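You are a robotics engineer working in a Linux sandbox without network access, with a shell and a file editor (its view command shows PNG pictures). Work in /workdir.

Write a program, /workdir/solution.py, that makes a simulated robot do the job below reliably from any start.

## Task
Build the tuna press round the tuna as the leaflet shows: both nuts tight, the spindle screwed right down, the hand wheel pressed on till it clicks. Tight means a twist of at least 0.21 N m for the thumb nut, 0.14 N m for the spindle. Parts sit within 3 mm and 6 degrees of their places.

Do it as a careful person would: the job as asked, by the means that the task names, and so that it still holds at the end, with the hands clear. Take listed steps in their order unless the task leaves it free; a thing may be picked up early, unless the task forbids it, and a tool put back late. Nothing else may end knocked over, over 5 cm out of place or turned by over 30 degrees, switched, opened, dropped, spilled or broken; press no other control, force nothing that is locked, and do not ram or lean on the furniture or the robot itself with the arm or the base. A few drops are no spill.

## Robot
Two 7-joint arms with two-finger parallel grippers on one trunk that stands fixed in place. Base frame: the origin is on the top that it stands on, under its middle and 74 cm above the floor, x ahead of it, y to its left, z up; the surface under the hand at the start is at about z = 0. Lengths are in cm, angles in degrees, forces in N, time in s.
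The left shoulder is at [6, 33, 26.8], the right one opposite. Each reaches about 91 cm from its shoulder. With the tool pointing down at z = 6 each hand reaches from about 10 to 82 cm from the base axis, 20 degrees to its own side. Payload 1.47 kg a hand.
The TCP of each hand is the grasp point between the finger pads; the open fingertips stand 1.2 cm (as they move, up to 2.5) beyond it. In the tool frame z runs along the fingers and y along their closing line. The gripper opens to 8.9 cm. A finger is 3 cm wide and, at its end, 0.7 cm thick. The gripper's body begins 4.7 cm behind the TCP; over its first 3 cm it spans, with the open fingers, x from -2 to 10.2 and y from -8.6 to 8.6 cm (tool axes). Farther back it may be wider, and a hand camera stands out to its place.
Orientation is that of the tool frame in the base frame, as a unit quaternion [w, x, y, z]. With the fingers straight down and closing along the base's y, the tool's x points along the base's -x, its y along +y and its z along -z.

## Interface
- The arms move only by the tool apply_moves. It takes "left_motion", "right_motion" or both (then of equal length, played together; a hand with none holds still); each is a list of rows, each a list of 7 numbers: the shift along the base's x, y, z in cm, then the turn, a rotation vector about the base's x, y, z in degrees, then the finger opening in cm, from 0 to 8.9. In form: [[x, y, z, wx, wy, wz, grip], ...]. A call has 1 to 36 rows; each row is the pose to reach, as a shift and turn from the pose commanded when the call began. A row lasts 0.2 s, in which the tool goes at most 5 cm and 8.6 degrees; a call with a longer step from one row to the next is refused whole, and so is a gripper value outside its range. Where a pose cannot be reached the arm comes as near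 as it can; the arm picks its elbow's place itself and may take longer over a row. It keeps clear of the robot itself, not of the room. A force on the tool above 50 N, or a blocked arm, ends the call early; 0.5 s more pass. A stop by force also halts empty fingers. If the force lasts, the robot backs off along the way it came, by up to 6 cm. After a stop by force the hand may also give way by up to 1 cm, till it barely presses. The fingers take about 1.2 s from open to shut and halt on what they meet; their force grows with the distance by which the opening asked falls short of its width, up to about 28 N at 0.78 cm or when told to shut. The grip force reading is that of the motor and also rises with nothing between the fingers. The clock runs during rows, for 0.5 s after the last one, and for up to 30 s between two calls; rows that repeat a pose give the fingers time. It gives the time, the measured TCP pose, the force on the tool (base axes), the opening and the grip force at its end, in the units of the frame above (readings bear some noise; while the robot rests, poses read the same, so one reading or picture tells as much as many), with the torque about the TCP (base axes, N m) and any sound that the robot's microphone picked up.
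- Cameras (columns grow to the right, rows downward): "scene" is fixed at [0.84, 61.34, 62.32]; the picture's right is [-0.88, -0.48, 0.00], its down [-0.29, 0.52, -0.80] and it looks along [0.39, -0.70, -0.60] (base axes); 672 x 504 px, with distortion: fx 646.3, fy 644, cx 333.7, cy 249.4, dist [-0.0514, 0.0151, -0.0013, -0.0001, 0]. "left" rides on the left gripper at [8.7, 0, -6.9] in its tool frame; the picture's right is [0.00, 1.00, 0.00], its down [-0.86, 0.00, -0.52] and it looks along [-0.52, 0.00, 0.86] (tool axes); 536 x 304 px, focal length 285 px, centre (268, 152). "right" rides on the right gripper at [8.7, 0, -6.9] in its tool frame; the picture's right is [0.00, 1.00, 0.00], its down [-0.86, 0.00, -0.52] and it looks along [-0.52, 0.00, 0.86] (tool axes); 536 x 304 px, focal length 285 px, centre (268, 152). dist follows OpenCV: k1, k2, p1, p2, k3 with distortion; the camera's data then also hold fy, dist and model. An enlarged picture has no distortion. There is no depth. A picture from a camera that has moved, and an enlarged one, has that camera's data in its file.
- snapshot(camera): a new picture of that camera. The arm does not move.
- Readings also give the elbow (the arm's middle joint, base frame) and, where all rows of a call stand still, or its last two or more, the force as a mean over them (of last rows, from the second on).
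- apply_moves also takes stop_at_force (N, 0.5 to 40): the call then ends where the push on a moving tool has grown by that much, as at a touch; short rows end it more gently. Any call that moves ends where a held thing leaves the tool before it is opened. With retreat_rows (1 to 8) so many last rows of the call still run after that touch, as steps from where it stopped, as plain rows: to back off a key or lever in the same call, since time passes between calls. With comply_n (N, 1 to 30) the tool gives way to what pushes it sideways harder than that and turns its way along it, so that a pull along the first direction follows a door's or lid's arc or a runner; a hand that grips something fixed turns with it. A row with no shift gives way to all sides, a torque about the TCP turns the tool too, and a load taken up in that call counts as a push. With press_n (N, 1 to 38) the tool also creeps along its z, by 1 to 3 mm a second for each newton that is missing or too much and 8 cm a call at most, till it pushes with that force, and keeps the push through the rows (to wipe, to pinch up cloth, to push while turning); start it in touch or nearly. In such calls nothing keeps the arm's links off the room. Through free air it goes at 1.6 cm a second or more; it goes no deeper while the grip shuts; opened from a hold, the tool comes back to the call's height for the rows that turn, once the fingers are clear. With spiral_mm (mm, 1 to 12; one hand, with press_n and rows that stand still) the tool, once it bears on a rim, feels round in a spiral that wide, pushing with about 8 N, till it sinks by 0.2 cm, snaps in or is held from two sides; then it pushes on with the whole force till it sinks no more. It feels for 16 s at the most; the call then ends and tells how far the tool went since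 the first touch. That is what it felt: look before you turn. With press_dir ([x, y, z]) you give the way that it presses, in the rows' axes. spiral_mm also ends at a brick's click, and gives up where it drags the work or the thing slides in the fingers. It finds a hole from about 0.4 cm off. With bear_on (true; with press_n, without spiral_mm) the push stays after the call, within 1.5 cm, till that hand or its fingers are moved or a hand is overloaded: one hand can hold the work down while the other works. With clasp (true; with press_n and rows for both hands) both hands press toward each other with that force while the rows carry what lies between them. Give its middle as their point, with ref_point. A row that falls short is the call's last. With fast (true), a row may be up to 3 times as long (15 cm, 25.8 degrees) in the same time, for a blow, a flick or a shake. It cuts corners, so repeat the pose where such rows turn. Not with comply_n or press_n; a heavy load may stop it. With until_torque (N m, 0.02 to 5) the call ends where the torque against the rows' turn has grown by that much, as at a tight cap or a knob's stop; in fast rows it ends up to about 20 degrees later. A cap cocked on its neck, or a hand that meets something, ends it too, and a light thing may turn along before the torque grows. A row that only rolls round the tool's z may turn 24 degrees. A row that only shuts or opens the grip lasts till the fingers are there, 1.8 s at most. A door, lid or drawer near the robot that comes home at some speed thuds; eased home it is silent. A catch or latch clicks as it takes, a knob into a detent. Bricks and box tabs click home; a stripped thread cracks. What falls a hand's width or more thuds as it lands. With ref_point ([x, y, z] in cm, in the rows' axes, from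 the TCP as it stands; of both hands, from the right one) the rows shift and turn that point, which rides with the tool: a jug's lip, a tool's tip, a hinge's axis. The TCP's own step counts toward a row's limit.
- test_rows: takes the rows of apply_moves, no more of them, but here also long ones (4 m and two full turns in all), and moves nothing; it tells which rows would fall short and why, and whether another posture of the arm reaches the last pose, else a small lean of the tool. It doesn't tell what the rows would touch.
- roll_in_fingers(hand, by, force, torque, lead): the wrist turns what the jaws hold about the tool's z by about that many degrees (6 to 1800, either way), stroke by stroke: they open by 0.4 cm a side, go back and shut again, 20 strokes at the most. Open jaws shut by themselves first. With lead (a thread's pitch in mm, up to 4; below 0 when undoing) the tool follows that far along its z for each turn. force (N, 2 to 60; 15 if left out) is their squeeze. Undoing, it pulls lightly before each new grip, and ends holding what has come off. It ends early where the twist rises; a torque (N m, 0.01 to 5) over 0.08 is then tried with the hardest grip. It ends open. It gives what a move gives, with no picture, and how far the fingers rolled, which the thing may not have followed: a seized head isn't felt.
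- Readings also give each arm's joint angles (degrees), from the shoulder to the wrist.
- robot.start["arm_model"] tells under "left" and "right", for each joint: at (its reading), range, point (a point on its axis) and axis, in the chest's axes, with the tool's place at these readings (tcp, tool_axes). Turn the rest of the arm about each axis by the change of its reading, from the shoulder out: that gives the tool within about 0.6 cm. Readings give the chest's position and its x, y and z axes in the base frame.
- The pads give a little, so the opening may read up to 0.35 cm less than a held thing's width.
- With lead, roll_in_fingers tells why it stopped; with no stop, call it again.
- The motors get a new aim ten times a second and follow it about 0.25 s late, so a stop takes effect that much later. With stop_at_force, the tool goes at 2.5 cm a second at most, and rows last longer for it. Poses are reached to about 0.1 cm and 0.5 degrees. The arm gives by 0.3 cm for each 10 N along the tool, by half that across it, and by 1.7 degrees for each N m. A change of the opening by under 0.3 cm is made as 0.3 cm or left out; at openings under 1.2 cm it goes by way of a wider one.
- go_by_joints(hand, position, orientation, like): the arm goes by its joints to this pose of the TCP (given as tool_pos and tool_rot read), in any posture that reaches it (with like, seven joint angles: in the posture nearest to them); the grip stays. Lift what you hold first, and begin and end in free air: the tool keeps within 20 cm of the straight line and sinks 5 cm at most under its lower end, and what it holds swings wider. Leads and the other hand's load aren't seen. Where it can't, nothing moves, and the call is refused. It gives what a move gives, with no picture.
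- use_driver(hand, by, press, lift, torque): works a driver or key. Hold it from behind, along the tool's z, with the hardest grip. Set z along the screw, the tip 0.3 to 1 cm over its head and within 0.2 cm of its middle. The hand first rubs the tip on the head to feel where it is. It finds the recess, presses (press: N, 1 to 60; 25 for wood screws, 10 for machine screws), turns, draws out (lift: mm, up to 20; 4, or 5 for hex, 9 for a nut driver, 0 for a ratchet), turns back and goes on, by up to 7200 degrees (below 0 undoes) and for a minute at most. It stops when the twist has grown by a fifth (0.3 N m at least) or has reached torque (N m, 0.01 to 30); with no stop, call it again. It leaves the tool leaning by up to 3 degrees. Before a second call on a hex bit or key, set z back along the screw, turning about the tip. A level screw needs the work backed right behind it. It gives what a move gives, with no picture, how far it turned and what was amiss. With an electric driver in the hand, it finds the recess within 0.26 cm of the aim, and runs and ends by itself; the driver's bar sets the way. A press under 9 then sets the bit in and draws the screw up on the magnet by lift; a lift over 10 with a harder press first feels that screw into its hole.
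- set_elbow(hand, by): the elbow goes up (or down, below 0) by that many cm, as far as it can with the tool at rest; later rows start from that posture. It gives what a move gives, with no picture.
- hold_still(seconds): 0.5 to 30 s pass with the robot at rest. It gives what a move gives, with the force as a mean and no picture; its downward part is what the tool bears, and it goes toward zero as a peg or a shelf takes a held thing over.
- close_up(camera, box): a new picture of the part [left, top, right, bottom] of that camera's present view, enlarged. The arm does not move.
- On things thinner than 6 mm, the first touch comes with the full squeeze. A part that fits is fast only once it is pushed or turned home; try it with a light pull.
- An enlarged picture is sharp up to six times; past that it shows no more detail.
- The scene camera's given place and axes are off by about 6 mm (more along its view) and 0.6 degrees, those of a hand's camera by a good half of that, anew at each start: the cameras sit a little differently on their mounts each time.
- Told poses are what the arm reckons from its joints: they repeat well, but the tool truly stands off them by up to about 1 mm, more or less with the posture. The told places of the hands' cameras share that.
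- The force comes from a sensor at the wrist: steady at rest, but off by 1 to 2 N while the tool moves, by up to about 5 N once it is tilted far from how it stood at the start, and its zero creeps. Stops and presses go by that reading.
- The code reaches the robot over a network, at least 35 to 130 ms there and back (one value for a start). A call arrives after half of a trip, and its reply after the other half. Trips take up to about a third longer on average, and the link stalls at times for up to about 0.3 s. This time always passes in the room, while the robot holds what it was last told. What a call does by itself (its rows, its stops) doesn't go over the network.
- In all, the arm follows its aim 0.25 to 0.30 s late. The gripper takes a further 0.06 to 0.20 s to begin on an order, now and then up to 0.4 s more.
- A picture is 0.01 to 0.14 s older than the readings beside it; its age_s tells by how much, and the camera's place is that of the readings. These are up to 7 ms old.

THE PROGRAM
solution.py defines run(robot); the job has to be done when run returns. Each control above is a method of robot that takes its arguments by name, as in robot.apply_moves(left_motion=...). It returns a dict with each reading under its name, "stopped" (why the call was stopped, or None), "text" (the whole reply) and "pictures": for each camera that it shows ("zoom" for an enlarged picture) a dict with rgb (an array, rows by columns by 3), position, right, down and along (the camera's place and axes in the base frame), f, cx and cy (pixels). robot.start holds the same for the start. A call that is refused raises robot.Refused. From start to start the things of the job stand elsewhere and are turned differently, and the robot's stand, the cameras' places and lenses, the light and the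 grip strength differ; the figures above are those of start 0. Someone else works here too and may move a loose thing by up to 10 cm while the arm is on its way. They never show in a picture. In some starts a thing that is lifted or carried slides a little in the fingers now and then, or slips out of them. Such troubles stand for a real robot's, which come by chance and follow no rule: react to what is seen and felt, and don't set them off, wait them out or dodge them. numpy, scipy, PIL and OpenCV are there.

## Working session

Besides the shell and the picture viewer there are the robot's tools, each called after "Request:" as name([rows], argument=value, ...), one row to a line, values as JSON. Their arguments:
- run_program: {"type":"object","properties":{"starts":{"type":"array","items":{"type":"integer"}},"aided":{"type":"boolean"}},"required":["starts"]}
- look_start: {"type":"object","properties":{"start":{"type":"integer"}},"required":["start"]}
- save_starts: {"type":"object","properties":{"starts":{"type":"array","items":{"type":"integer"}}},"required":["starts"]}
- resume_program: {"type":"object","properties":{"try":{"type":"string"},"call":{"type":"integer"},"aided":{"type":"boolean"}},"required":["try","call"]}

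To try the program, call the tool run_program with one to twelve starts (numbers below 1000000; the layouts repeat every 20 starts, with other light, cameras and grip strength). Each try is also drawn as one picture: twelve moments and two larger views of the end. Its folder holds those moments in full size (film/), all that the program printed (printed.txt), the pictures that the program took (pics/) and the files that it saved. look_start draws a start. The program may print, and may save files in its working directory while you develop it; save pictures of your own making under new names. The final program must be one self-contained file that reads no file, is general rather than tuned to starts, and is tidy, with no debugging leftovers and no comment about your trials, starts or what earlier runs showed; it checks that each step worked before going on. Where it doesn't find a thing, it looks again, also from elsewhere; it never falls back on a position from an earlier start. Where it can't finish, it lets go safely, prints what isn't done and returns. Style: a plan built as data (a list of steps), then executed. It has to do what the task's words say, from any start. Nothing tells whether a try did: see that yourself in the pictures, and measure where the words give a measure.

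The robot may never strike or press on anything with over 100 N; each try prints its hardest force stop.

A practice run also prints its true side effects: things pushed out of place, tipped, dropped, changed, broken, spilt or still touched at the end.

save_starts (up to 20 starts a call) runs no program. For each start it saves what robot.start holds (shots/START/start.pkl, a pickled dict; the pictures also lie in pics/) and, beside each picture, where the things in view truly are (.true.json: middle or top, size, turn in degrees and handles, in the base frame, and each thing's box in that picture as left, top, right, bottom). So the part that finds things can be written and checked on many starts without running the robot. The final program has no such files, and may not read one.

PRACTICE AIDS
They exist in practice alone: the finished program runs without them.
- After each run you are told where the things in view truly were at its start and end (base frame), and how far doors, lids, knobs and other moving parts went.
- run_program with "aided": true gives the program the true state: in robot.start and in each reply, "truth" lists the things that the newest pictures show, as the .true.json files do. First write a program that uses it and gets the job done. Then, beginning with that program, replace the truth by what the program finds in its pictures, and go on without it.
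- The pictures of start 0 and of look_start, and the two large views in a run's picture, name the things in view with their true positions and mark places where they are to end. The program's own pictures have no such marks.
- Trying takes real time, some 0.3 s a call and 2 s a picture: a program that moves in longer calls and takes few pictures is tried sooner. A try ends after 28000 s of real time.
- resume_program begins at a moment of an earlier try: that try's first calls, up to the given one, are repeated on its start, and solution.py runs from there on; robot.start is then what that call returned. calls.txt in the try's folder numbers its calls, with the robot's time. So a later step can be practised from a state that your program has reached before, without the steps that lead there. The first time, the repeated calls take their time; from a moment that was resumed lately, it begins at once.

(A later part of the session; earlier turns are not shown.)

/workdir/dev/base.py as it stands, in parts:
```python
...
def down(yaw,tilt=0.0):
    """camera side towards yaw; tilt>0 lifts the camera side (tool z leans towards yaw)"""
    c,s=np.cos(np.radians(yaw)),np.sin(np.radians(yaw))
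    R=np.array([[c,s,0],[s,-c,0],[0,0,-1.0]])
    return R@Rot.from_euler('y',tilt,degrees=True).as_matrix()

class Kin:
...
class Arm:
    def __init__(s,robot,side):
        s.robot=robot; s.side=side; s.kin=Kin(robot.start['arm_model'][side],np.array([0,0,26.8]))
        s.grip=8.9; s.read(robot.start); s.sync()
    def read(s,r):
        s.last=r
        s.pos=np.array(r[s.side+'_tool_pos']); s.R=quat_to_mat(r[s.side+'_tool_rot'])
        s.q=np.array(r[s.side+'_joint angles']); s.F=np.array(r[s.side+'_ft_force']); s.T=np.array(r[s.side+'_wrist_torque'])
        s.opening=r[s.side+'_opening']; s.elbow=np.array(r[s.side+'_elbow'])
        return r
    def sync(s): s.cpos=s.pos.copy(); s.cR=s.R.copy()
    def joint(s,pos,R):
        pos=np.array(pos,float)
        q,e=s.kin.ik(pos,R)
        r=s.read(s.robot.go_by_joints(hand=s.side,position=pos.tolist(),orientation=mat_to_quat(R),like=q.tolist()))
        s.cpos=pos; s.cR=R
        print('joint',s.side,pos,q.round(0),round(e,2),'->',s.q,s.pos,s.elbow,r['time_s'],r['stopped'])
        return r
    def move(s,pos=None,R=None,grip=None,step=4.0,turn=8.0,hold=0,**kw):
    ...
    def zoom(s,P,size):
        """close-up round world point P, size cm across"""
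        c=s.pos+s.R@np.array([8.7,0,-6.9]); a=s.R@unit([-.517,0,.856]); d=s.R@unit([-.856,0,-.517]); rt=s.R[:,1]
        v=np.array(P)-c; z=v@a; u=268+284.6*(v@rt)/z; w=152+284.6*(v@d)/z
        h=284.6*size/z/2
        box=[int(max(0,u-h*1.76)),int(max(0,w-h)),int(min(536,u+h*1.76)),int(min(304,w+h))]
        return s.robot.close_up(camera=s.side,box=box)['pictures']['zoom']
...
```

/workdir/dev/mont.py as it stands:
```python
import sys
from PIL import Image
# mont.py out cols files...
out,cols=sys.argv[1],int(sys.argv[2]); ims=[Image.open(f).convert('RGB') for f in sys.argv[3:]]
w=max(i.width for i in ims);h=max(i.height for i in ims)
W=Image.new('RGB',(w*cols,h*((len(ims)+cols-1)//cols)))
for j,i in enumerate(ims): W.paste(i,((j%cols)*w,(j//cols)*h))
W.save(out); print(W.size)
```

Request:
run_program(starts=[5], aided=true)

```text
start 5: the program ran to its end; ended at 5 s after 26 calls; force stops 0; side effects: none; picture: runs/006_start5/film.png
truly, at the start (base frame, cm): drip dish middle [30.0, 22.0, 2.2], turned -90.0 degrees; drain block middle [29.3, 31.2, 2.3], turned 88.0 degrees; cake of tuna middle [40.8, 17.7, 2.7], turned -170.0 degrees; perforated sleeve middle [41.3, 26.1, 4.4], turned 9.0 degrees; plunger middle [20.4, -27.6, 2.9], turned -170.0 degrees; bridge bar middle [42.5, -23.5, 3.3], turned -90.0 degrees; spacer tube middle [35.0, -23.0, 5.9], turned -90.0 degrees; spacer tube middle [35.0, -29.0, 5.9], turned -90.0 degrees; thumb nut middle [19.3, -20.8, 2.0], turned 70.0 degrees; thumb nut middle [30.5, -30.7, 2.0], turned 70.0 degrees; spindle middle [35.0, -15.0, 3.6], turned -90.0 degrees; hand wheel middle [40.6, 4.1, 2.1], turned 135.0 degrees; press plinth middle [26.0, 2.0, 8.5], turned -90.0 degrees; press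 parts board middle [31.0, 2.0, 1.4], turned -90.0 degrees; tuna press leaflet middle [57.9, 1.3, 13.3], turned -91.0 degrees
truly, at the end (base frame, cm): drip dish middle [30.0, 22.0, 2.2], turned -90.0 degrees; drain block middle [29.3, 31.2, 2.3], turned 88.0 degrees; cake of tuna middle [40.8, 17.7, 2.7], turned -170.0 degrees; perforated sleeve middle [41.3, 26.1, 4.4], turned 9.0 degrees; plunger middle [20.4, -27.6, 2.9], turned -170.0 degrees; bridge bar middle [42.5, -23.5, 3.3], turned -90.0 degrees; spacer tube middle [35.0, -23.0, 5.9], turned -90.0 degrees; spacer tube middle [35.0, -29.0, 5.9], turned -90.0 degrees; thumb nut middle [19.3, -20.8, 2.0], turned 70.0 degrees; thumb nut middle [30.5, -30.7, 2.0], turned 70.0 degrees; spindle middle [35.0, -15.0, 3.6], turned -90.0 degrees; hand wheel middle [40.6, 4.1, 2.1], turned 135.0 degrees; press plinth middle [26.0, 2.0, 8.5], turned -90.0 degrees; press parts board middle [31.0, 2.0, 1.4], turned -90.0 degrees; tuna press leaflet middle [57.9, 1.3, 13.3], turned -91.0 degrees
 2: joint 4 at its end (1 is at the shoulder); short by 5.5 cm and 0.0 degrees; no clear posture reaches the last pose from here)
{'stopped': None, 'text': 'right hand would fall short: row 2 (row 2: joint 4 at its end (1 is at the shoulder); short by 5.5 cm and 0.0 degrees; no clear posture reaches the last pose from here)', 'right hand would fall short': 'row 2 (row 2: joint 4 at its end (1 is at the shoulder); short by 5.5 cm and 0.0 degrees; no clear posture reaches the last pose from here)', 'truth': [{'name': 'drip dish', 'centre': [30.0, 22.0, 2.2], 'size': [10.4, 10.4, 2.0], 'yaw': -90.0, 'tilt': 0, 'foot_top_z': [1.2, 3.2]}, {'name': 'drain block', 'centre': [29.3, 31.2, 2.3], 'size': [5.3, 5.3, 2.1], 'yaw': 88.0, 'tilt':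 0, 'foot_top_z': [1.2, 3.3]}, {'name': 'cake of tuna', 'centre': [40.8, 17.7, 2.7], 'size': [5.0, 5.0, 3.0], 'yaw': -170.0, 'tilt': 0, 'foot_top_z': [1.2, 4.2]}, {'name': 'perforated sleeve', 'centre': [41.3, 26.1, 4.4], 'size': [6.1, 6.1, 6.4], 'yaw': 9.0, 'tilt': 0, 'foot_top_z': [1.2, 7.6]}, {'name': 'plunger', 'centre': [20.4, -27.6, 2.9], 'size': [5.3, 5.3, 3.4], 'yaw': -170.0, 'tilt': 0, 'foot_top_z': [1.2, 4.6]}, {'name': 'bridge bar', 'centre': [42.5, -23.5, 3.3], 'size': [19.0, 3.2, 1.8], 'yaw': -90.0, 'tilt': 0, 'foot_top_z': [2.4, 4.2]}, {'name': 'spacer tube', 'centre': [35.0, -23.0, 5.9], 'size': [2.0, 1.9, 9.3], 'yaw': -90.0, 'tilt': 0, 'foot_top_z': [1.2, 10.5]}, {'name': 'spacer tube', 'centre': [35.0, -29.0, 5.9], 'size': [2.0, 1.9, 9.3], 'yaw': -90.0, 'tilt': 0, 'foot_top_z': [1.2, 10.5]}, {'name': 'thumb nut', 'centre': [19.3, -20.8, 2.0], 'size': [3.0, 3.0, 1.5], 'yaw': 70.0, 'tilt': 0, 'foot_top_z': [1.2, 2.7]}, {'name': 'thumb nut', 'centre': [30.5, -30.7, 2.0], 'size': [3.0, 3.0, 1.5], 'yaw': 70.0, 'tilt': 0, 'foot_top_z': [1.2, 2.7]}, {'name': 'spindle', 'centre': [35.0, -15.0, 3.6], 'size': [3.0, 3.0, 4.8], 'yaw': -90.0, 'tilt': 0, 'foot_top_z': [1.2, 6.0]}, {'name': 'hand wheel', 'centre': [40.6, 4.1, 2.1], 'size': [5.8, 5.8, 1.7], 'yaw': 135.0, 'tilt': 0, 'foot_top_z': [1.2, 2.9]}, {'name': 'press plinth', 'centre': [26.0, 2.0, 8.5], 'size': [21.0, 13.0, 14.6], 'yaw': -90.0, 'tilt': 0, 'foot_top_z': [1.2, 15.8]}, {'name': 'press parts board', 'centre': [31.0, 2.0, 1.4], 'size': [80.0, 30.0, 2.8], 'yaw': -90.0, 'tilt': 0, 'foot_top_z': [0.0, 2.8]}, {'name': 'tuna press leaflet', 'centre': [57.9, 1.3, 13.3], 'size': [42.0, 19.3, 26.5], 'yaw': -91.0, 'tilt': 0, 'foot_top_z': [0.0, 26.5]}], 'pictures': {}}
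```

```bash
cd /workdir; cut -c1-220 runs/006_start5/printed.txt | head -28
```

```text
joint left [35. 25. 30.] [  15.  -35.    0.  136.    0.   79. -120.] 0.0 -> [  16.7  -35.2   -0.9  136.4   -0.6   78.9 -118.8] [34.94 24.98 30.03] [-6.11 36.72 53.8 ] 1.7 None
joint right [ 36. -33.  22.] [ -0. -34.   0. 149.   0.  65. -90.] 0.0 -> [  0.4 -33.8  -0.4 148.8  -0.1  64.9 -89.7] [ 36.04 -33.01  21.92] [ -5.89 -33.12  54.13] 3.7 None
22 26 every row is in reach
22 24 every row is in reach
22 22 every row is in reach
22 20 every row is in reach
22 18 every row is in reach
22 16 every row is in reach
22 14 right hand would fall short: row 2 (row 2: the arm would meet the robot's body; short by 1.4 cm and 0.0 degrees; no clear posture reaches the last pose from here; it does with the tool turned by [0.0, 15.0, 0.0] de
22 12 right hand would fall short: row 2 (row 2: the arm would meet the robot's body; short by 3.4 cm and 0.0 degrees; no clear posture reaches the last pose from here; it does with the tool turned by [0.0, 30.0, 0.0] de
12 26 every row is in reach
12 24 every row is in reach
12 22 every row is in reach
12 20 every row is in reach
12 18 every row is in reach
12 16 every row is in reach
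12 14 right hand would fall short: row 2 (row 2: the arm would meet the robot's body; short by 1.6 cm and 0.0 degrees; no clear posture reaches the last pose from here; it does with the tool turned by [0.0, 15.0, 0.0] de
12 12 right hand would fall short: row 2 (row 2: the arm would meet the robot's body; short by 4.1 cm and 0.0 degrees; no clear posture reaches the last pose from here)
3.7 26 every row is in reach
3.7 24 every row is in reach
3.7 22 every row is in reach
3.7 20 every row is in reach
3.7 18 every row is in reach
3.7 16 right hand would fall short: row 2 (row 2: joint 4 at its end (1 is at the shoulder); short by 1.3 cm and 0.0 degrees; no clear posture reaches the last pose from here; it does with the tool turned by [0.0, 15.0, 
3.7 14 right hand would fall short: row 2 (row 2: joint 2, 4 at its end (1 is at the shoulder); short by 3.0 cm and 1.0 degrees; no clear posture reaches the last pose from here; it does with the tool turned by [0.0, 30.
3.7 12 right hand would fall short: row 2 (row 2: joint 4 at its end (1 is at the shoulder); short by 5.5 cm and 0.0 degrees; no clear posture reaches the last pose from here)
{'stopped': None, 'text': 'right hand would fall short: row 2 (row 2: joint 4 at its end (1 is at the shoulder); short by 5.5 cm and 0.0 degrees; no clear posture reaches the last pose from here)', 'right hand would fall
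```

```bash
cd /workdir
cat > dev/e3.py <<'E'
def tip(w): return 1.2+np.sqrt(30.25-(w/2-0.9)**2)-4.204
def show(a,tag):
    r=a.last
    print(f"{tag:22s} t={r['time_s']} pos={a.pos} cmd={a.cpos} F={a.F} T={a.T} open={a.opening} ff={r[a.side+'_finger_force']} stop={r['stopped']}", [l for l in r['text'].split('\n') if not l.startswith(('left_','right_','chest','time_s','truth')) and 'joints allow' not in l])
def truth(robot,name):
    r=robot.snapshot(camera='scene')
    for t in r['truth']:
        if t['name']==name: print('   TRUE',t); 
def run(robot):
    L=Arm(robot,'left'); Rr=Arm(robot,'right')
    T={t['name']:np.array(t['centre']) for t in robot.start['truth']}
    C=T['press plinth'][:2]
    L.joint([35,25,30],down(-135)); Rr.joint([36,-36,30],down(60))
    # fingertip heights
    L.joint([24,38,10],down(-90))
    for w in (8.9,5.3,1.8,0):
        L.move([32,38,6],grip=w); L.move(grip=w)
        L.move([32,38,1.5],step=0.15,stop_at_force=3); show(L,f'touch {w} pred {1.2+tip(w):.2f}')
        L.move([32,38,6])
    L.move([32,38,22])
    def pick(a,P,tz,w,yaw,grip=0,margin=1.5):
        a.joint([P[0],P[1],22],down(yaw)); a.move([P[0],P[1],tz+tip(w)+4],grip=w+margin); a.move(grip=w+margin)
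        a.move([P[0],P[1],tz+tip(w)],step=1,stop_at_force=5); show(a,'down')
        if grip is None: return
        a.move(grip=grip); show(a,'shut'); a.move([P[0],P[1],22]); show(a,'lift')
    def put(a,z,yaw,w,P=C,f=4):
        a.joint([P[0],P[1],22],down(yaw)); a.move([P[0],P[1],z+2.5]); show(a,'over')
        a.move([P[0],P[1],z-0.6],step=0.15,stop_at_force=f); show(a,f'put exp {z:.2f}')
        a.move(grip=w+1.0); show(a,'open'); a.move([P[0],P[1],22])
    pick(L,T['drip dish'],1.9,1.6,-135); put(L,1.9+tip(1.6)+3,-135,1.6); truth(robot,'drip dish')
    pick(L,T['drain block'],1.7,5.3,-90); put(L,1.7+tip(5.3)+3.3,-135,5.3); truth(robot,'drain block')
    pick(L,T['cake of tuna'],1.8,5.0,-160,None)
    for g in (5.6,5.3,5.0,4.7):
        L.move(grip=g); L.move(hold=2); show(L,f'tuna {g}')
    L.move(L.cpos+[0,0,3],step=1); show(L,'lift'); truth(robot,'cake of tuna')
E
cat dev/base.py dev/e3.py > solution.py
```

```text
(no output)
```

Request:
run_program(starts=[5], aided=true)

```text
start 5: the program ran to its end; ended at 92 s after 58 calls; force stops 0; side effects: press tuna is still touched; picture: runs/007_start5/film.png
truly, at the start (base frame, cm): drip dish middle [30.0, 22.0, 2.2], turned -90.0 degrees; drain block middle [29.3, 31.2, 2.3], turned 88.0 degrees; cake of tuna middle [40.8, 17.7, 2.7], turned -170.0 degrees; perforated sleeve middle [41.3, 26.1, 4.4], turned 9.0 degrees; plunger middle [20.4, -27.6, 2.9], turned -170.0 degrees; bridge bar middle [42.5, -23.5, 3.3], turned -90.0 degrees; spacer tube middle [35.0, -23.0, 5.9], turned -90.0 degrees; spacer tube middle [35.0, -29.0, 5.9], turned -90.0 degrees; thumb nut middle [19.3, -20.8, 2.0], turned 70.0 degrees; thumb nut middle [30.5, -30.7, 2.0], turned 70.0 degrees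; spindle middle [35.0, -15.0, 3.6], turned -90.0 degrees; hand wheel middle [40.6, 4.1, 2.1], turned 135.0 degrees; press plinth middle [26.0, 2.0, 8.5], turned -90.0 degrees; press parts board middle [31.0, 2.0, 1.4], turned -90.0 degrees; tuna press leaflet middle [57.9, 1.3, 13.3], turned -91.0 degrees
truly, at the end (base frame, cm): drip dish middle [26.0, 2.0, 5.2], turned -90.0 degrees; drain block middle [26.1, 2.0, 5.7], turned 43.0 degrees; cake of tuna middle [40.8, 17.8, 5.7], turned -170.0 degrees; perforated sleeve middle [41.3, 26.1, 4.4], turned 9.0 degrees; plunger middle [20.4, -27.6, 2.9], turned -170.0 degrees; bridge bar middle [42.5, -23.5, 3.3], turned -90.0 degrees; spacer tube middle [35.0, -23.0, 5.9], turned -90.0 degrees; spacer tube middle [35.0, -29.0, 5.9], turned -90.0 degrees; thumb nut middle [19.3, -20.8, 2.0], turned 70.0 degrees; thumb nut middle [30.5, -30.7, 2.0], turned 70.0 degrees; spindle middle [35.0, -15.0, 3.6], turned -90.0 degrees; hand wheel middle [40.6, 4.1, 2.1], turned 135.0 degrees; press parts board middle [31.0, 2.0, 1.4], turned -90.0 degrees; press plinth middle [26.0, 2.0, 8.5], turned -90.0 degrees; tuna press leaflet middle [57.9, 1.3, 13.3], turned -91.0 degrees
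3] T=[-0.03 -0.05  0.  ] open=5.29 ff=27.2 stop=None []
lift                   t=65.3 pos=[29.29 31.24 21.94] cmd=[29.3 31.2 22. ] F=[-0.3 -0.1 -0.4] T=[ 0.   -0.05 -0.01] open=5.29 ff=27.2 stop=None []
joint left [26.  2. 22.] [ 57. -19.  -0. 137.   0.  61. -78.] 0.0 -> [ 56.4 -18.9   0.8 137.5   0.2  61.2 -77.9] [25.98  1.95 21.98] [ 3.4  36.69 56.19] 67.1 None
over                   t=68.5 pos=[26.    2.05  9.69] cmd=[26.    2.    9.71] F=[-0.4 -0.3 -0.3] T=[ 0.05 -0.05 -0.01] open=5.29 ff=26.7 stop=None []
put exp 7.21           t=72.8 pos=[26.02  2.    7.32] cmd=[26.02  2.    7.32] F=[-0.3 -0.2  0.5] T=[ 0.05 -0.02  0.  ] open=5.29 ff=27.0 stop=stopped in row 19 (left hand): the force on the tool changed by as much as was asked; the commanded pose now lies on the row's line, as far along as the tool got ["stopped in row 19 (left hand): the force on the tool changed by as much as was asked; the commanded pose now lies on the row's line, as far along as the tool got"]
open                   t=73.8 pos=[26.02  2.    7.31] cmd=[26.02  2.    7.32] F=[-0.3 -0.2  0.1] T=[ 0.03 -0.03  0.  ] open=6.28 ff=0.0 stop=None []
   TRUE {'name': 'drain block', 'centre': [26.1, 2.0, 5.7], 'size': [5.3, 5.3, 2.1], 'yaw': 43.0, 'tilt': 0, 'foot_top_z': [4.6, 6.7]}
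joint left [40.8 17.7 22. ] [  24.  -17.   -0.  135.    0.   61. -136.] 0.0 -> [  24.3  -16.7   -0.6  135.5   -0.2   61.1 -136.3] [40.81 17.75 22.  ] [ 2.91 34.4  56.42] 77.3 None
down                   t=81.8 pos=[40.79 17.68  4.05] cmd=[40.8   17.7    4.058] F=[-0.3 -0.2  0.1] T=[ 0.02 -0.04  0.01] open=6.6 ff=0.0 stop=None []
tuna 5.6               t=84.2 pos=[40.78 17.69  4.04] cmd=[40.8   17.7    4.058] F=[-0.2 -0.1  0. ] T=[ 0.02 -0.03  0.  ] open=5.59 ff=0.1 stop=None []
tuna 5.3               t=86.1 pos=[40.79 17.69  4.04] cmd=[40.8   17.7    4.058] F=[-0.2 -0.1  0. ] T=[ 0.   -0.03  0.  ] open=5.29 ff=0.2 stop=None []
tuna 5.0               t=88.6 pos=[40.78 17.69  4.04] cmd=[40.8   17.7    4.058] F=[-0.3 -0.2 -0.2] T=[ 0.03 -0.05  0.  ] open=4.99 ff=0.1 stop=None []
tuna 4.7               t=91.0 pos=[40.79 17.68  4.07] cmd=[40.8   17.7    4.058] F=[-0.2 -0.2  0.9] T=[ 0.01 -0.04  0.01] open=4.67 ff=1.2 stop=None []
lift                   t=92.2 pos=[40.77 17.77  7.06] cmd=[40.8   17.7    7.058] F=[-0.2  0.1 -0.8] T=[-0.02 -0.03 -0.01] open=4.67 ff=0.9 stop=None []
   TRUE {'name': 'cake of tuna', 'centre': [40.8, 17.8, 5.7], 'size': [5.0, 5.0, 3.0], 'yaw': -170.0, 'tilt': 0, 'foot_top_z': [4.2, 7.2]}
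```

```bash
cd /workdir; cut -c1-170 runs/007_start5/printed.txt | head -24
```

```text
joint left [35. 25. 30.] [  15.  -35.    0.  136.    0.   79. -120.] 0.0 -> [  16.7  -35.2   -0.9  136.4   -0.6   78.9 -118.8] [34.94 24.98 30.03] [-6.11 36.72 53.8 ] 1.7
joint right [ 36. -36.  30.] [ -6. -35.   0. 136.   0.  79. -66.] 0.0 -> [ -4.5 -35.   -0.8 136.3  -0.6  78.9 -64.7] [ 35.99 -35.99  29.98] [ -6.49 -32.12  53.83] 3.9 Non
joint left [24. 38. 10.] [ -16.  -57.    0.  181.    0.   57. -106.] 0.0 -> [ -15.2  -57.6   -0.9  180.8   -0.6   56.7 -105.1] [23.96 37.99 10.  ] [-15.2   27.28  46.89] 
touch 8.9 pred 2.40    t=13.2 pos=[32.02 38.02  2.43] cmd=[32.02 38.02  2.43] F=[-0.1  0.   0.4] T=[0.04 0.03 0.  ] open=8.88 ff=0.1 stop=stopped in row 26 (left hand): t
touch 5.3 pred 3.41    t=20.8 pos=[32.06 37.99  3.42] cmd=[32.06 37.99  3.42] F=[0. 0. 0.] T=[-0.01  0.    0.  ] open=5.29 ff=0.0 stop=stopped in row 19 (left hand): the 
touch 1.8 pred 3.70    t=27.8 pos=[31.91 38.01  3.71] cmd=[31.91 38.01  3.71] F=[0.1 0.  0.3] T=[ 0.    0.02 -0.01] open=1.79 ff=0.1 stop=stopped in row 17 (left hand): t
touch 0 pred 3.62      t=34.6 pos=[32.04 37.98  3.63] cmd=[32.04 37.98  3.63] F=[-0.1  0.1  0.3] T=[-0.02 -0.03 -0.01] open=0.0 ff=22.8 stop=stopped in row 18 (left hand)
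joint left [30. 22. 22.] [  25.  -42.    0.  154.    0.   69. -110.] 0.0 -> [  25.5  -42.7   -0.6  153.9   -0.5   68.6 -109.8] [29.99 21.96 22.04] [-8.39 39.89 51.92] 38.
down                   t=42.7 pos=[29.95 22.03  4.44] cmd=[30.    22.     4.395] F=[-0.1 -0.1 -0.1] T=[ 0.01 -0.01  0.  ] open=3.08 ff=0.1 stop=None []
shut                   t=44.2 pos=[29.94 22.04  4.44] cmd=[30.    22.     4.395] F=[ 0.2 -0.4 -0.1] T=[-0.01 -0.05  0.01] open=1.56 ff=27.8 stop=None []
lift                   t=45.8 pos=[29.94 22.03 21.94] cmd=[30. 22. 22.] F=[-0.2  0.  -1.8] T=[ 0.01 -0.02  0.  ] open=1.56 ff=27.7 stop=None []
joint left [26.  2. 22.] [ 57. -19.  -0. 137.   0.  61. -78.] 0.0 -> [ 56.4 -18.9   0.8 137.4   0.1  61.4 -77.9] [26.03  1.93 22.07] [ 3.4  36.71 56.2 ] 47.2 None
over                   t=48.5 pos=[25.97  1.99  9.89] cmd=[26.     2.     9.895] F=[-0.4  0.  -1.5] T=[ 0.   -0.05  0.  ] open=1.56 ff=27.8 stop=None []
put exp 7.40           t=53.0 pos=[26.01  1.99  7.43] cmd=[26.01  1.99  7.43] F=[ 0.  -0.3 -0.3] T=[ 0.03 -0.05 -0.02] open=1.56 ff=27.5 stop=stopped in row 19 (left hand
open                   t=54.2 pos=[26.01  1.99  7.43] cmd=[26.01  1.99  7.43] F=[-0.2  0.   0. ] T=[ 0.   -0.03  0.01] open=2.6 ff=0.1 stop=None []
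   TRUE {'name': 'drip dish', 'centre': [26.0, 2.0, 5.2], 'size': [10.4, 10.4, 2.0], 'yaw': -90.0, 'tilt': 0, 'foot_top_z': [4.2, 6.2]}
joint left [29.3 31.2 22. ] [  4. -50.   0. 158.   0.  73. -86.] 0.0 -> [  5.7 -50.6  -1.1 157.9  -1.   72.7 -84.7] [29.23 31.27 21.98] [-13.19  35.    49.5 ] 57.4 None
down                   t=61.7 pos=[29.21 31.19  3.9 ] cmd=[29.3  31.2   3.91] F=[-0.2  0.2 -0.1] T=[-0.04 -0.02  0.  ] open=6.83 ff=0.0 stop=None []
shut                   t=63.6 pos=[29.2  31.19  3.91] cmd=[29.3  31.2   3.91] F=[-0.5  0.1  0.3] T=[-0.03 -0.05  0.  ] open=5.29 ff=27.2 stop=None []
lift                   t=65.3 pos=[29.29 31.24 21.94] cmd=[29.3 31.2 22. ] F=[-0.3 -0.1 -0.4] T=[ 0.   -0.05 -0.01] open=5.29 ff=27.2 stop=None []
joint left [26.  2. 22.] [ 57. -19.  -0. 137.   0.  61. -78.] 0.0 -> [ 56.4 -18.9   0.8 137.5   0.2  61.2 -77.9] [25.98  1.95 21.98] [ 3.4  36.69 56.19] 67.1 None
over                   t=68.5 pos=[26.    2.05  9.69] cmd=[26.    2.    9.71] F=[-0.4 -0.3 -0.3] T=[ 0.05 -0.05 -0.01] open=5.29 ff=26.7 stop=None []
put exp 7.21           t=72.8 pos=[26.02  2.    7.32] cmd=[26.02  2.    7.32] F=[-0.3 -0.2  0.5] T=[ 0.05 -0.02  0.  ] open=5.29 ff=27.0 stop=stopped in row 19 (left hand
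open                   t=73.8 pos=[26.02  2.    7.31] cmd=[26.02  2.    7.32] F=[-0.3 -0.2  0.1] T=[ 0.03 -0.03  0.  ] open=6.28 ff=0.0 stop=None []
```

```bash
cd /workdir; tail -5 runs/007_start5/calls.txt
python3 - <<'E'
s=open('dev/base.py').read()
s=s.replace("s.kin=Kin(robot.start['arm_model'][side],np.array([0,0,26.8]))","s.kin=Kin(__import__('pickle').load(open('/workdir/shots/0/start.pkl','rb'))['arm_model'][side],np.array([0,0,26.8]))")
s=s.replace("s.grip=8.9; s.read(robot.start); s.sync()","s.read(robot.start if side+'_tool_pos' in robot.start else robot.hold_still(seconds=0.5)); s.sync(); s.grip=min(8.9,s.opening) if s.last[side+'_finger_force']<10 else 0")
s=s.replace("print('joint',s.side,pos,q.round(0),round(e,2),'->',s.q,s.pos,s.elbow,r['time_s'],r['stopped'])","if r['stopped']: print('joint',s.side,pos,r['text'])")
s+='''
def tip(w): return 1.2+np.sqrt(30.25-(w/2-0.9)**2)-4.204
def show(a,tag):
    r=a.last
    ex=[l[:200] for l in r['text'].split('\\n') if not l.startswith(('left_','right_','chest','time_s','truth')) and 'joints allow' not in l and 'changed by as much' not in l]
    print(f"{tag:16s} t={r['time_s']} pos={a.pos} F={a.F} T={a.T} open={a.opening} ff={r[a.side+'_finger_force']}", 'STOP' if r['stopped'] else '',ex or '')
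def truth(robot,*names):
    r=robot.snapshot(camera='scene')
    for t in r['truth']:
        if t['name'] in names: print('   TRUE',t['name'],t['centre'],t['yaw'],t['tilt'],t['foot_top_z'])
def pick(a,P,tz,w,yaw,grip=0,margin=1.5,top=22):
    a.joint([P[0],P[1],top],down(yaw)); a.move([P[0],P[1],tz+tip(w)+4],grip=w+margin); a.move(grip=w+margin)
    a.move([P[0],P[1],tz+tip(w)],step=1,stop_at_force=5); show(a,'down')
    if grip is None: return
    a.move(grip=grip); show(a,'shut'); a.move([P[0],P[1],top]); show(a,'lift')
def put(a,P,z,yaw,w,f=4,top=22,clear=2.5,release=True):
    a.joint([P[0],P[1],top],down(yaw)); a.move([P[0],P[1],z+clear]); show(a,'over'); a.robot.snapshot(camera=a.side)
    a.move([P[0],P[1],z-0.6],step=0.3,stop_at_force=f); show(a,f'put exp {z:.2f}')
    if release: a.move(grip=w+1.0); show(a,'open'); a.move([P[0],P[1],top])
'''
open('dev/base.py','w').write(s)
E
cat > dev/e4.py <<'E'
def run(robot):
    L=Arm(robot,'left'); Rr=Arm(robot,'right'); C=[26,2]
    L.move(L.cpos-[0,0,3],step=1)
    for g in (4.6,4.5,4.4):
        L.move(grip=5.4); L.move(grip=g); L.move(hold=2); show(L,f'tuna {g}')
    L.move(grip=5.4); L.move(grip=4.55); L.move(L.cpos+[0,0,18]); show(L,'lift')
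    put(L,C,1.8+tip(5)+5.5,-135,5.0,f=2); truth(robot,'cake of tuna')
    pick(L,[41.3,26.1],5.0,6.1,-90); put(L,C,5.0+tip(6.1)+3.4,-135,6.1,clear=5.6); truth(robot,'cake of tuna','perforated sleeve')
    Rr.joint([40,-40,30],down(0))
    pick(L,[20.4,-27.6],3.1,1.8,-20); put(L,C,3.1+tip(1.8)+8.5,-45,1.8,f=2); truth(robot,'plunger','cake of tuna','perforated sleeve')
    L.joint([30,35,30],down(-90))
    pick(Rr,[35,-23],8.0,1.9,135,top=26); put(Rr,[26,10],8.0+tip(1.9)+3,135,1.9,top=26,clear=12); truth(robot,'spacer tube')
    pick(Rr,[35,-29],8.0,1.9,135,top=26); put(Rr,[26,-6],8.0+tip(1.9)+3,135,1.9,top=26,clear=12); truth(robot,'spacer tube')
    pick(Rr,[42.5,-23.5],2.2,3.2,90); put(Rr,C,2.2+tip(3.2)+11.1,90,3.2,clear=3); truth(robot,'bridge bar')
    pick(Rr,[30.5,-30.7],1.5,3.0,90); put(Rr,[26,-6],1.5+tip(3.0)+14.5,135,3.0,release=False); truth(robot,'thumb nut')
E
cat dev/base.py dev/e4.py > solution.py
```

```text
54 88.6 s apply_moves
55 89.9 s apply_moves
56 91.0 s apply_moves
57 92.2 s apply_moves
58 92.3 s snapshot
```

Request:
resume_program(try="runs/007_start5", call=57, aided=true)

```text
start 5: the program ran to its end; ended at 231 s after 99 calls; force stops 0; side effects: press nut1 is still touched; picture: runs/008_start5/film.png
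truly, at the start (base frame, cm): drip dish middle [30.0, 22.0, 2.2], turned -90.0 degrees; drain block middle [29.3, 31.2, 2.3], turned 88.0 degrees; cake of tuna middle [40.8, 17.7, 2.7], turned -170.0 degrees; perforated sleeve middle [41.3, 26.1, 4.4], turned 9.0 degrees; plunger middle [20.4, -27.6, 2.9], turned -170.0 degrees; bridge bar middle [42.5, -23.5, 3.3], turned -90.0 degrees; spacer tube middle [35.0, -23.0, 5.9], turned -90.0 degrees; spacer tube middle [35.0, -29.0, 5.9], turned -90.0 degrees; thumb nut middle [19.3, -20.8, 2.0], turned 70.0 degrees; thumb nut middle [30.5, -30.7, 2.0], turned 70.0 degrees; spindle middle [35.0, -15.0, 3.6], turned -90.0 degrees; hand wheel middle [40.6, 4.1, 2.1], turned 135.0 degrees; press plinth middle [26.0, 2.0, 8.5], turned -90.0 degrees; press parts board middle [31.0, 2.0, 1.4], turned -90.0 degrees; tuna press leaflet middle [57.9, 1.3, 13.3], turned -91.0 degrees
truly, at the end (base frame, cm): drip dish middle [26.0, 2.0, 5.2], turned -90.0 degrees; drain block middle [26.1, 2.0, 5.7], turned 43.0 degrees; cake of tuna middle [25.2, 2.8, 8.2], turned -145.0 degrees; perforated sleeve middle [42.2, 24.2, 4.4], turned 14.0 degrees; plunger middle [26.1, 2.0, 11.4], turned 164.0 degrees; bridge bar middle [26.0, 2.0, 14.4], turned -90.0 degrees; spacer tube middle [26.0, 10.1, 8.9], turned -88.0 degrees; spacer tube middle [26.0, -6.0, 8.9], turned -89.0 degrees; thumb nut middle [19.3, -20.8, 2.0], turned 70.0 degrees; thumb nut middle [26.0, -6.0, 16.2], turned 119.0 degrees; spindle middle [35.0, -15.0, 3.6], turned -90.0 degrees; hand wheel middle [40.6, 4.1, 2.1], turned 135.0 degrees; press plinth middle [26.0, 2.0, 8.5], turned -90.0 degrees; press parts board middle [31.0, 2.0, 1.4], turned -90.0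 degrees; tuna press leaflet middle [57.9, 1.3, 13.3], turned -91.0 degrees
en=1.96 ff=28.3  
put exp 13.50    t=173.7 pos=[25.97 10.08 24.91] F=[-0.1 -0.2 -0.4] T=[ 0.02 -0.01  0.  ] open=1.91 ff=28.3 STOP 
open             t=174.8 pos=[25.97 10.08 24.9 ] F=[ 0.3 -0.1 -0.2] T=[0.01 0.05 0.01] open=2.92 ff=0.0  
   TRUE spacer tube [26.0, 10.1, 8.9] -88.0 0 [4.2, 13.5]
   TRUE spacer tube [35.0, -29.0, 5.9] -90.0 0 [1.2, 10.5]
down             t=181.8 pos=[ 35.02 -29.02  10.58] F=[ 0.1  0.  -0.1] T=[ 0.01  0.02 -0.01] open=3.45 ff=0.0  
shut             t=183.2 pos=[ 35.02 -29.02  10.57] F=[-0.1 -0.2  0.1] T=[0.03 0.01 0.  ] open=1.96 ff=27.6  
lift             t=184.6 pos=[ 34.93 -29.02  26.  ] F=[ 0.3 -0.7 -0.6] T=[0.1  0.05 0.  ] open=1.96 ff=27.9  
over             t=187.2 pos=[26.01 -6.01 25.53] F=[ 0.2 -0.1 -0.1] T=[0.01 0.03 0.  ] open=1.96 ff=27.5  
put exp 13.50    t=196.8 pos=[26.01 -5.99 13.56] F=[ 0.3 -0.5  0.8] T=[0.05 0.07 0.01] open=1.96 ff=28.1 STOP 
open             t=198.0 pos=[26.01 -5.99 13.55] F=[ 0.5 -0.7  0.5] T=[0.1  0.09 0.  ] open=2.88 ff=0.1  
   TRUE spacer tube [26.0, 10.1, 8.9] -88.0 0 [4.2, 13.5]
   TRUE spacer tube [26.0, -6.0, 8.9] -89.0 0 [4.2, 13.5]
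down             t=205.5 pos=[ 42.54 -23.46   4.68] F=[ 0.4 -0.3  0.3] T=[0.05 0.06 0.  ] open=4.67 ff=0.2  
shut             t=206.8 pos=[ 42.51 -23.46   4.64] F=[ 0.7 -0.3  0.2] T=[0.   0.1  0.02] open=3.2 ff=28.2  
lift             t=208.6 pos=[ 42.47 -23.51  22.05] F=[ 0.6 -0.7 -2.1] T=[0.11 0.09 0.  ] open=3.2 ff=27.7  
over             t=211.0 pos=[26.05  2.03 18.8 ] F=[ 0.3 -0.4 -1.8] T=[0.05 0.06 0.  ] open=3.2 ff=27.4  
put exp 15.75    t=212.7 pos=[26.    2.05 17.83] F=[ 0.  -0.1 -2.3] T=[ 0.02 -0.01  0.  ] open=3.2 ff=28.2 STOP 
open             t=213.7 pos=[26.01  2.06 17.85] F=[ 0.4 -0.4  0. ] T=[0.05 0.06 0.  ] open=4.16 ff=0.1  
   TRUE bridge bar [26.0, 2.0, 14.4] -90.0 0 [13.5, 15.3]
down             t=221.0 pos=[ 30.46 -30.69   4.  ] F=[ 0.3 -0.2  0.1] T=[0.04 0.04 0.  ] open=4.49 ff=0.1  
shut             t=222.4 pos=[ 30.48 -30.69   4.01] F=[ 0.4 -0.2  0.1] T=[0.03 0.05 0.  ] open=2.97 ff=27.8  
lift             t=224.2 pos=[ 30.45 -30.71  21.97] F=[ 0.4 -0.8 -0.8] T=[ 0.11  0.07 -0.01] open=2.97 ff=27.7  
over             t=228.2 pos=[26.   -6.06 20.98] F=[ 0.2 -0.2 -0.5] T=[0.03 0.02 0.  ] open=2.92 ff=27.9  
put exp 18.46    t=231.1 pos=[25.93 -6.01 18.24] F=[ 0.3 -0.5  0.3] T=[0.01 0.09 0.  ] open=2.92 ff=27.8 STOP 
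   TRUE thumb nut [19.3, -20.8, 2.0] 70.0 0 [1.2, 2.7]
   TRUE thumb nut [26.0, -6.0, 16.2] 119.0 0 [15.4, 16.9]
```

```bash
cd /workdir; cut -c1-230 runs/008_start5/printed.txt | head -36; ls runs/008_start5/pics/*.png; tail -3 runs/008_start5/calls.txt
```

```text
tuna 4.6         t=96.7 pos=[40.8  17.7   4.08] F=[0.  0.1 1. ] T=[ 0.01 -0.02 -0.01] open=4.65 ff=1.5  
tuna 4.5         t=100.0 pos=[40.79 17.76  4.04] F=[-0.1  0.  -0.5] T=[ 0.   -0.01  0.  ] open=4.55 ff=0.9 STOP ['stopped in row 3 (left hand): the held thing left the tool; the commanded pose is now the measured one']
tuna 4.4         t=103.3 pos=[40.8  17.76  4.07] F=[ 0.  -0.2  1.1] T=[ 0.   -0.01  0.  ] open=4.44 ff=2.0  
lift             t=107.4 pos=[40.75 17.77 22.08] F=[-0.1  0.1 -0.3] T=[-0.02 -0.01 -0.01] open=4.55 ff=1.1  
over             t=110.5 pos=[26.    1.96 12.07] F=[-0.1 -0.2 -0.4] T=[ 0.03 -0.01 -0.01] open=4.55 ff=1.1  
put exp 9.56     t=113.3 pos=[26.    1.96  9.51] F=[ 0.   0.  -0.5] T=[-0.01 -0.01  0.  ] open=4.55 ff=1.3 STOP 
open             t=114.5 pos=[26.01  1.98  9.57] F=[-0.2  0.  -0.1] T=[-0.01 -0.02  0.  ] open=5.96 ff=0.0  
   TRUE cake of tuna [26.0, 1.9, 8.2] -146.0 0 [6.7, 9.7]
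down             t=121.8 pos=[41.28 26.07  7.07] F=[-0.1  0.   0.2] T=[ 0.   -0.01  0.  ] open=7.57 ff=0.0  
shut             t=123.7 pos=[41.28 26.08  7.08] F=[-0.2 -0.1  0.5] T=[-0.03  0.    0.  ] open=6.0 ff=27.5  
lift             t=125.3 pos=[41.22 26.13 21.92] F=[ 0.  -0.1 -0.1] T=[0.   0.01 0.  ] open=2.32 ff=1.3 STOP ['stopped in row 4 (left hand): the held thing left the tool; the commanded pose is now the measured one']
over             t=127.9 pos=[26.01  2.03 16.1 ] F=[ 0.  -0.1  0.2] T=[ 0.01 -0.01  0.  ] open=0.0 ff=17.3  
put exp 10.46    t=131.6 pos=[26.03  1.97 12.04] F=[-0.2  0.   0.1] T=[-0.01 -0.02 -0.01] open=0.0 ff=17.3 STOP 
open             t=133.4 pos=[25.99  2.05 12.07] F=[ 0.1  0.1 -0.1] T=[-0.01  0.01  0.  ] open=7.08 ff=0.0  
   TRUE cake of tuna [25.1, 2.8, 8.2] -145.0 0 [6.7, 9.7]
   TRUE perforated sleeve [42.2, 24.2, 4.4] 14.0 0 [1.2, 7.6]
down             t=144.3 pos=[ 20.4  -27.61   5.54] F=[0.  0.  0.3] T=[0. 0. 0.] open=3.29 ff=0.2  
shut             t=145.7 pos=[ 20.4  -27.62   5.56] F=[ 0.  -0.1  0.5] T=[ 0.   -0.01  0.  ] open=1.79 ff=28.4  
lift             t=147.3 pos=[ 20.41 -27.57  21.93] F=[-0.1  0.  -0.8] T=[ 0.   -0.01  0.  ] open=1.79 ff=28.0  
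over             t=150.2 pos=[26.02  1.99 16.64] F=[-0.1 -0.1 -0.3] T=[ 0.   -0.01 -0.01] open=1.79 ff=28.2  
put exp 14.10    t=153.0 pos=[26.04  1.99 14.03] F=[ 0.1 -0.2 -0.2] T=[0.03 0.   0.  ] open=1.79 ff=27.6 STOP 
open             t=154.0 pos=[26.04  1.98 14.03] F=[ 0.  -0.1  0. ] T=[ 0.02 -0.01 -0.01] open=2.76 ff=0.1  
   TRUE cake of tuna [25.1, 2.8, 8.2] -145.0 0 [6.7, 9.7]
   TRUE perforated sleeve [42.2, 24.2, 4.4] 14.0 0 [1.2, 7.6]
   TRUE plunger [26.0, 2.0, 11.4] 164.0 0 [9.7, 13.1]
down             t=165.4 pos=[ 34.99 -23.01  10.52] F=[ 0.2 -0.4  0.4] T=[0.06 0.03 0.  ] open=3.45 ff=0.0  
shut             t=166.8 pos=[ 35.   -23.    10.52] F=[ 0.3 -0.7  0.5] T=[0.1  0.06 0.  ] open=1.96 ff=27.6  
lift             t=168.1 pos=[ 34.96 -23.01  25.98] F=[ 0.8  0.  -0.5] T=[0.   0.11 0.01] open=1.96 ff=27.5  
over             t=172.3 pos=[25.96 10.04 25.53] F=[ 0.8  0.1 -0.3] T=[-0.02  0.14  0.  ] open=1.96 ff=28.3  
put exp 13.50    t=173.7 pos=[25.97 10.08 24.91] F=[-0.1 -0.2 -0.4] T=[ 0.02 -0.01  0.  ] open=1.91 ff=28.3 STOP 
open             t=174.8 pos=[25.97 10.08 24.9 ] F=[ 0.3 -0.1 -0.2] T=[0.01 0.05 0.01] open=2.92 ff=0.0  
   TRUE spacer tube [26.0, 10.1, 8.9] -88.0 0 [4.2, 13.5]
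   TRUE spacer tube [35.0, -29.0, 5.9] -90.0 0 [1.2, 10.5]
down             t=181.8 pos=[ 35.02 -29.02  10.58] F=[ 0.1  0.  -0.1] T=[ 0.01  0.02 -0.01] open=3.45 ff=0.0  
shut             t=183.2 pos=[ 35.02 -29.02  10.57] F=[-0.1 -0.2  0.1] T=[0.03 0.01 0.  ] open=1.96 ff=27.6  
lift             t=184.6 pos=[ 34.93 -29.02  26.  ] F=[ 0.3 -0.7 -0.6] T=[0.1  0.05 0.  ] open=1.96 ff=27.9  
runs/008_start5/pics/091_left.png
runs/008_start5/pics/096_scene.png
runs/008_start5/pics/106_left.png
runs/008_start5/pics/111_scene.png
runs/008_start5/pics/123_left.png
runs/008_start5/pics/127_scene.png
runs/008_start5/pics/139_right.png
runs/008_start5/pics/143_scene.png
runs/008_start5/pics/153_right.png
runs/008_start5/pics/159_scene.png
runs/008_start5/pics/169_right.png
runs/008_start5/pics/173_scene.png
runs/008_start5/pics/183_right.png
runs/008_start5/pics/185_scene.png
154 228.2 s snapshot
155 231.1 s apply_moves
156 231.2 s snapshot
```

```bash
cd /workdir
P=runs/008_start5/pics; python3 dev/mont.py /tmp/m.png 3 $P/091_left.png $P/123_left.png $P/139_right.png $P/169_right.png $P/183_right.png $P/106_left.png; python3 dev/mont.py /tmp/m2.png 2 $P/185_scene.png $P/111_scene.png
```

```text
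(1608, 608)
(1344, 504)
```

View /tmp/m.png

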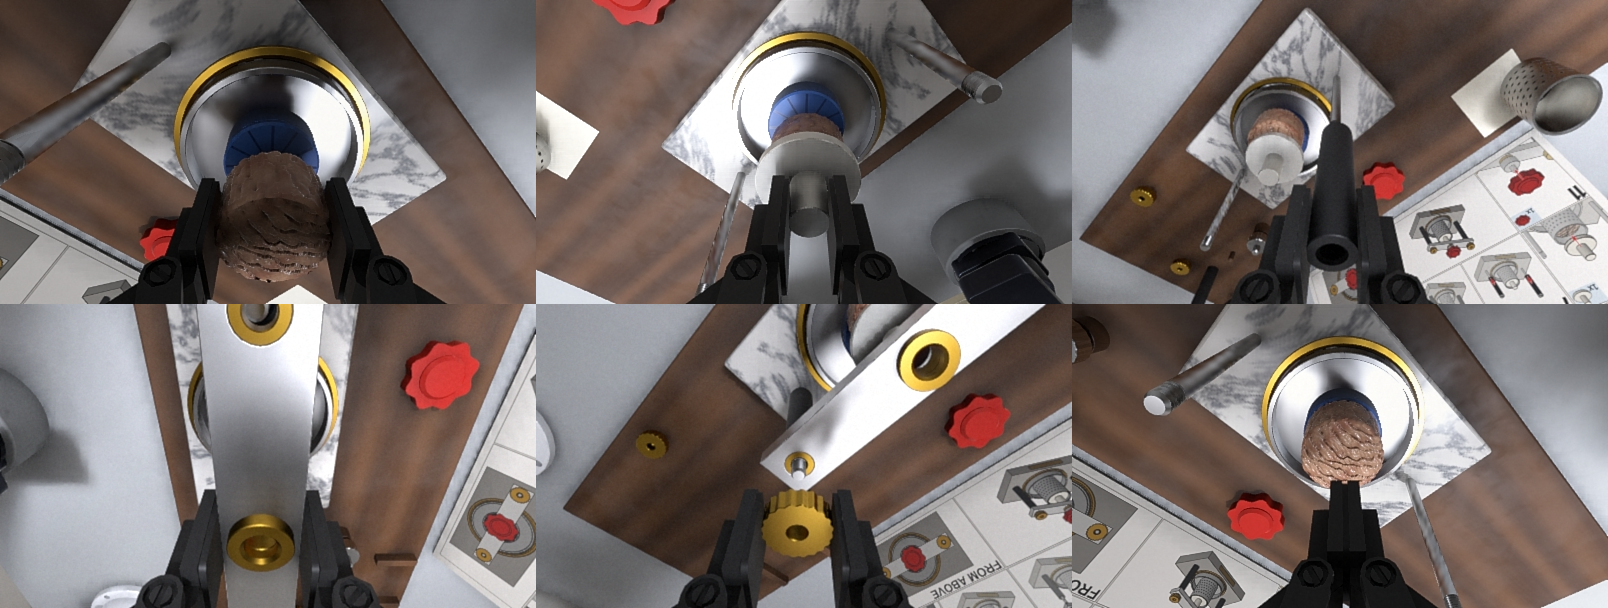

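```bash
cd /workdir; cat > dev/e5.py <<'E'
def roll(a,**kw):
    r=a.read(a.robot.roll_in_fingers(hand=a.side,**kw)); a.sync(); a.grip=a.opening; show(a,'roll'); print('   q',a.q); return r
def run(robot):
    L=Arm(robot,'left'); Rr=Arm(robot,'right'); C=[26,2]
    for i in range(6):
        r=roll(Rr,by=720,force=15,torque=0.3,lead=1.25); truth(robot,'thumb nut')
        if 'twist' in r['text'] or 'tight' in r['text']: break
    print(r['text'])
    Rr.move(grip=4.5); Rr.move(Rr.cpos+[0,0,8])
    Rr.zoom([26,-6,15.5],6)
    pick(Rr,[35,-15],3.7,3.0,90,top=26)
    Rr.zoom(Rr.pos+[0,0,-2.5],6)
    put(Rr,C,3.7+tip(3.0)+14.1,135,3.0,release=False,top=26); truth(robot,'spindle')
    for i in range(1):
        r=roll(Rr,by=720,force=15,torque=0.2,lead=1.75); truth(robot,'spindle')
E
cat dev/base.py dev/e5.py > solution.py
```

```text
(no output)
```

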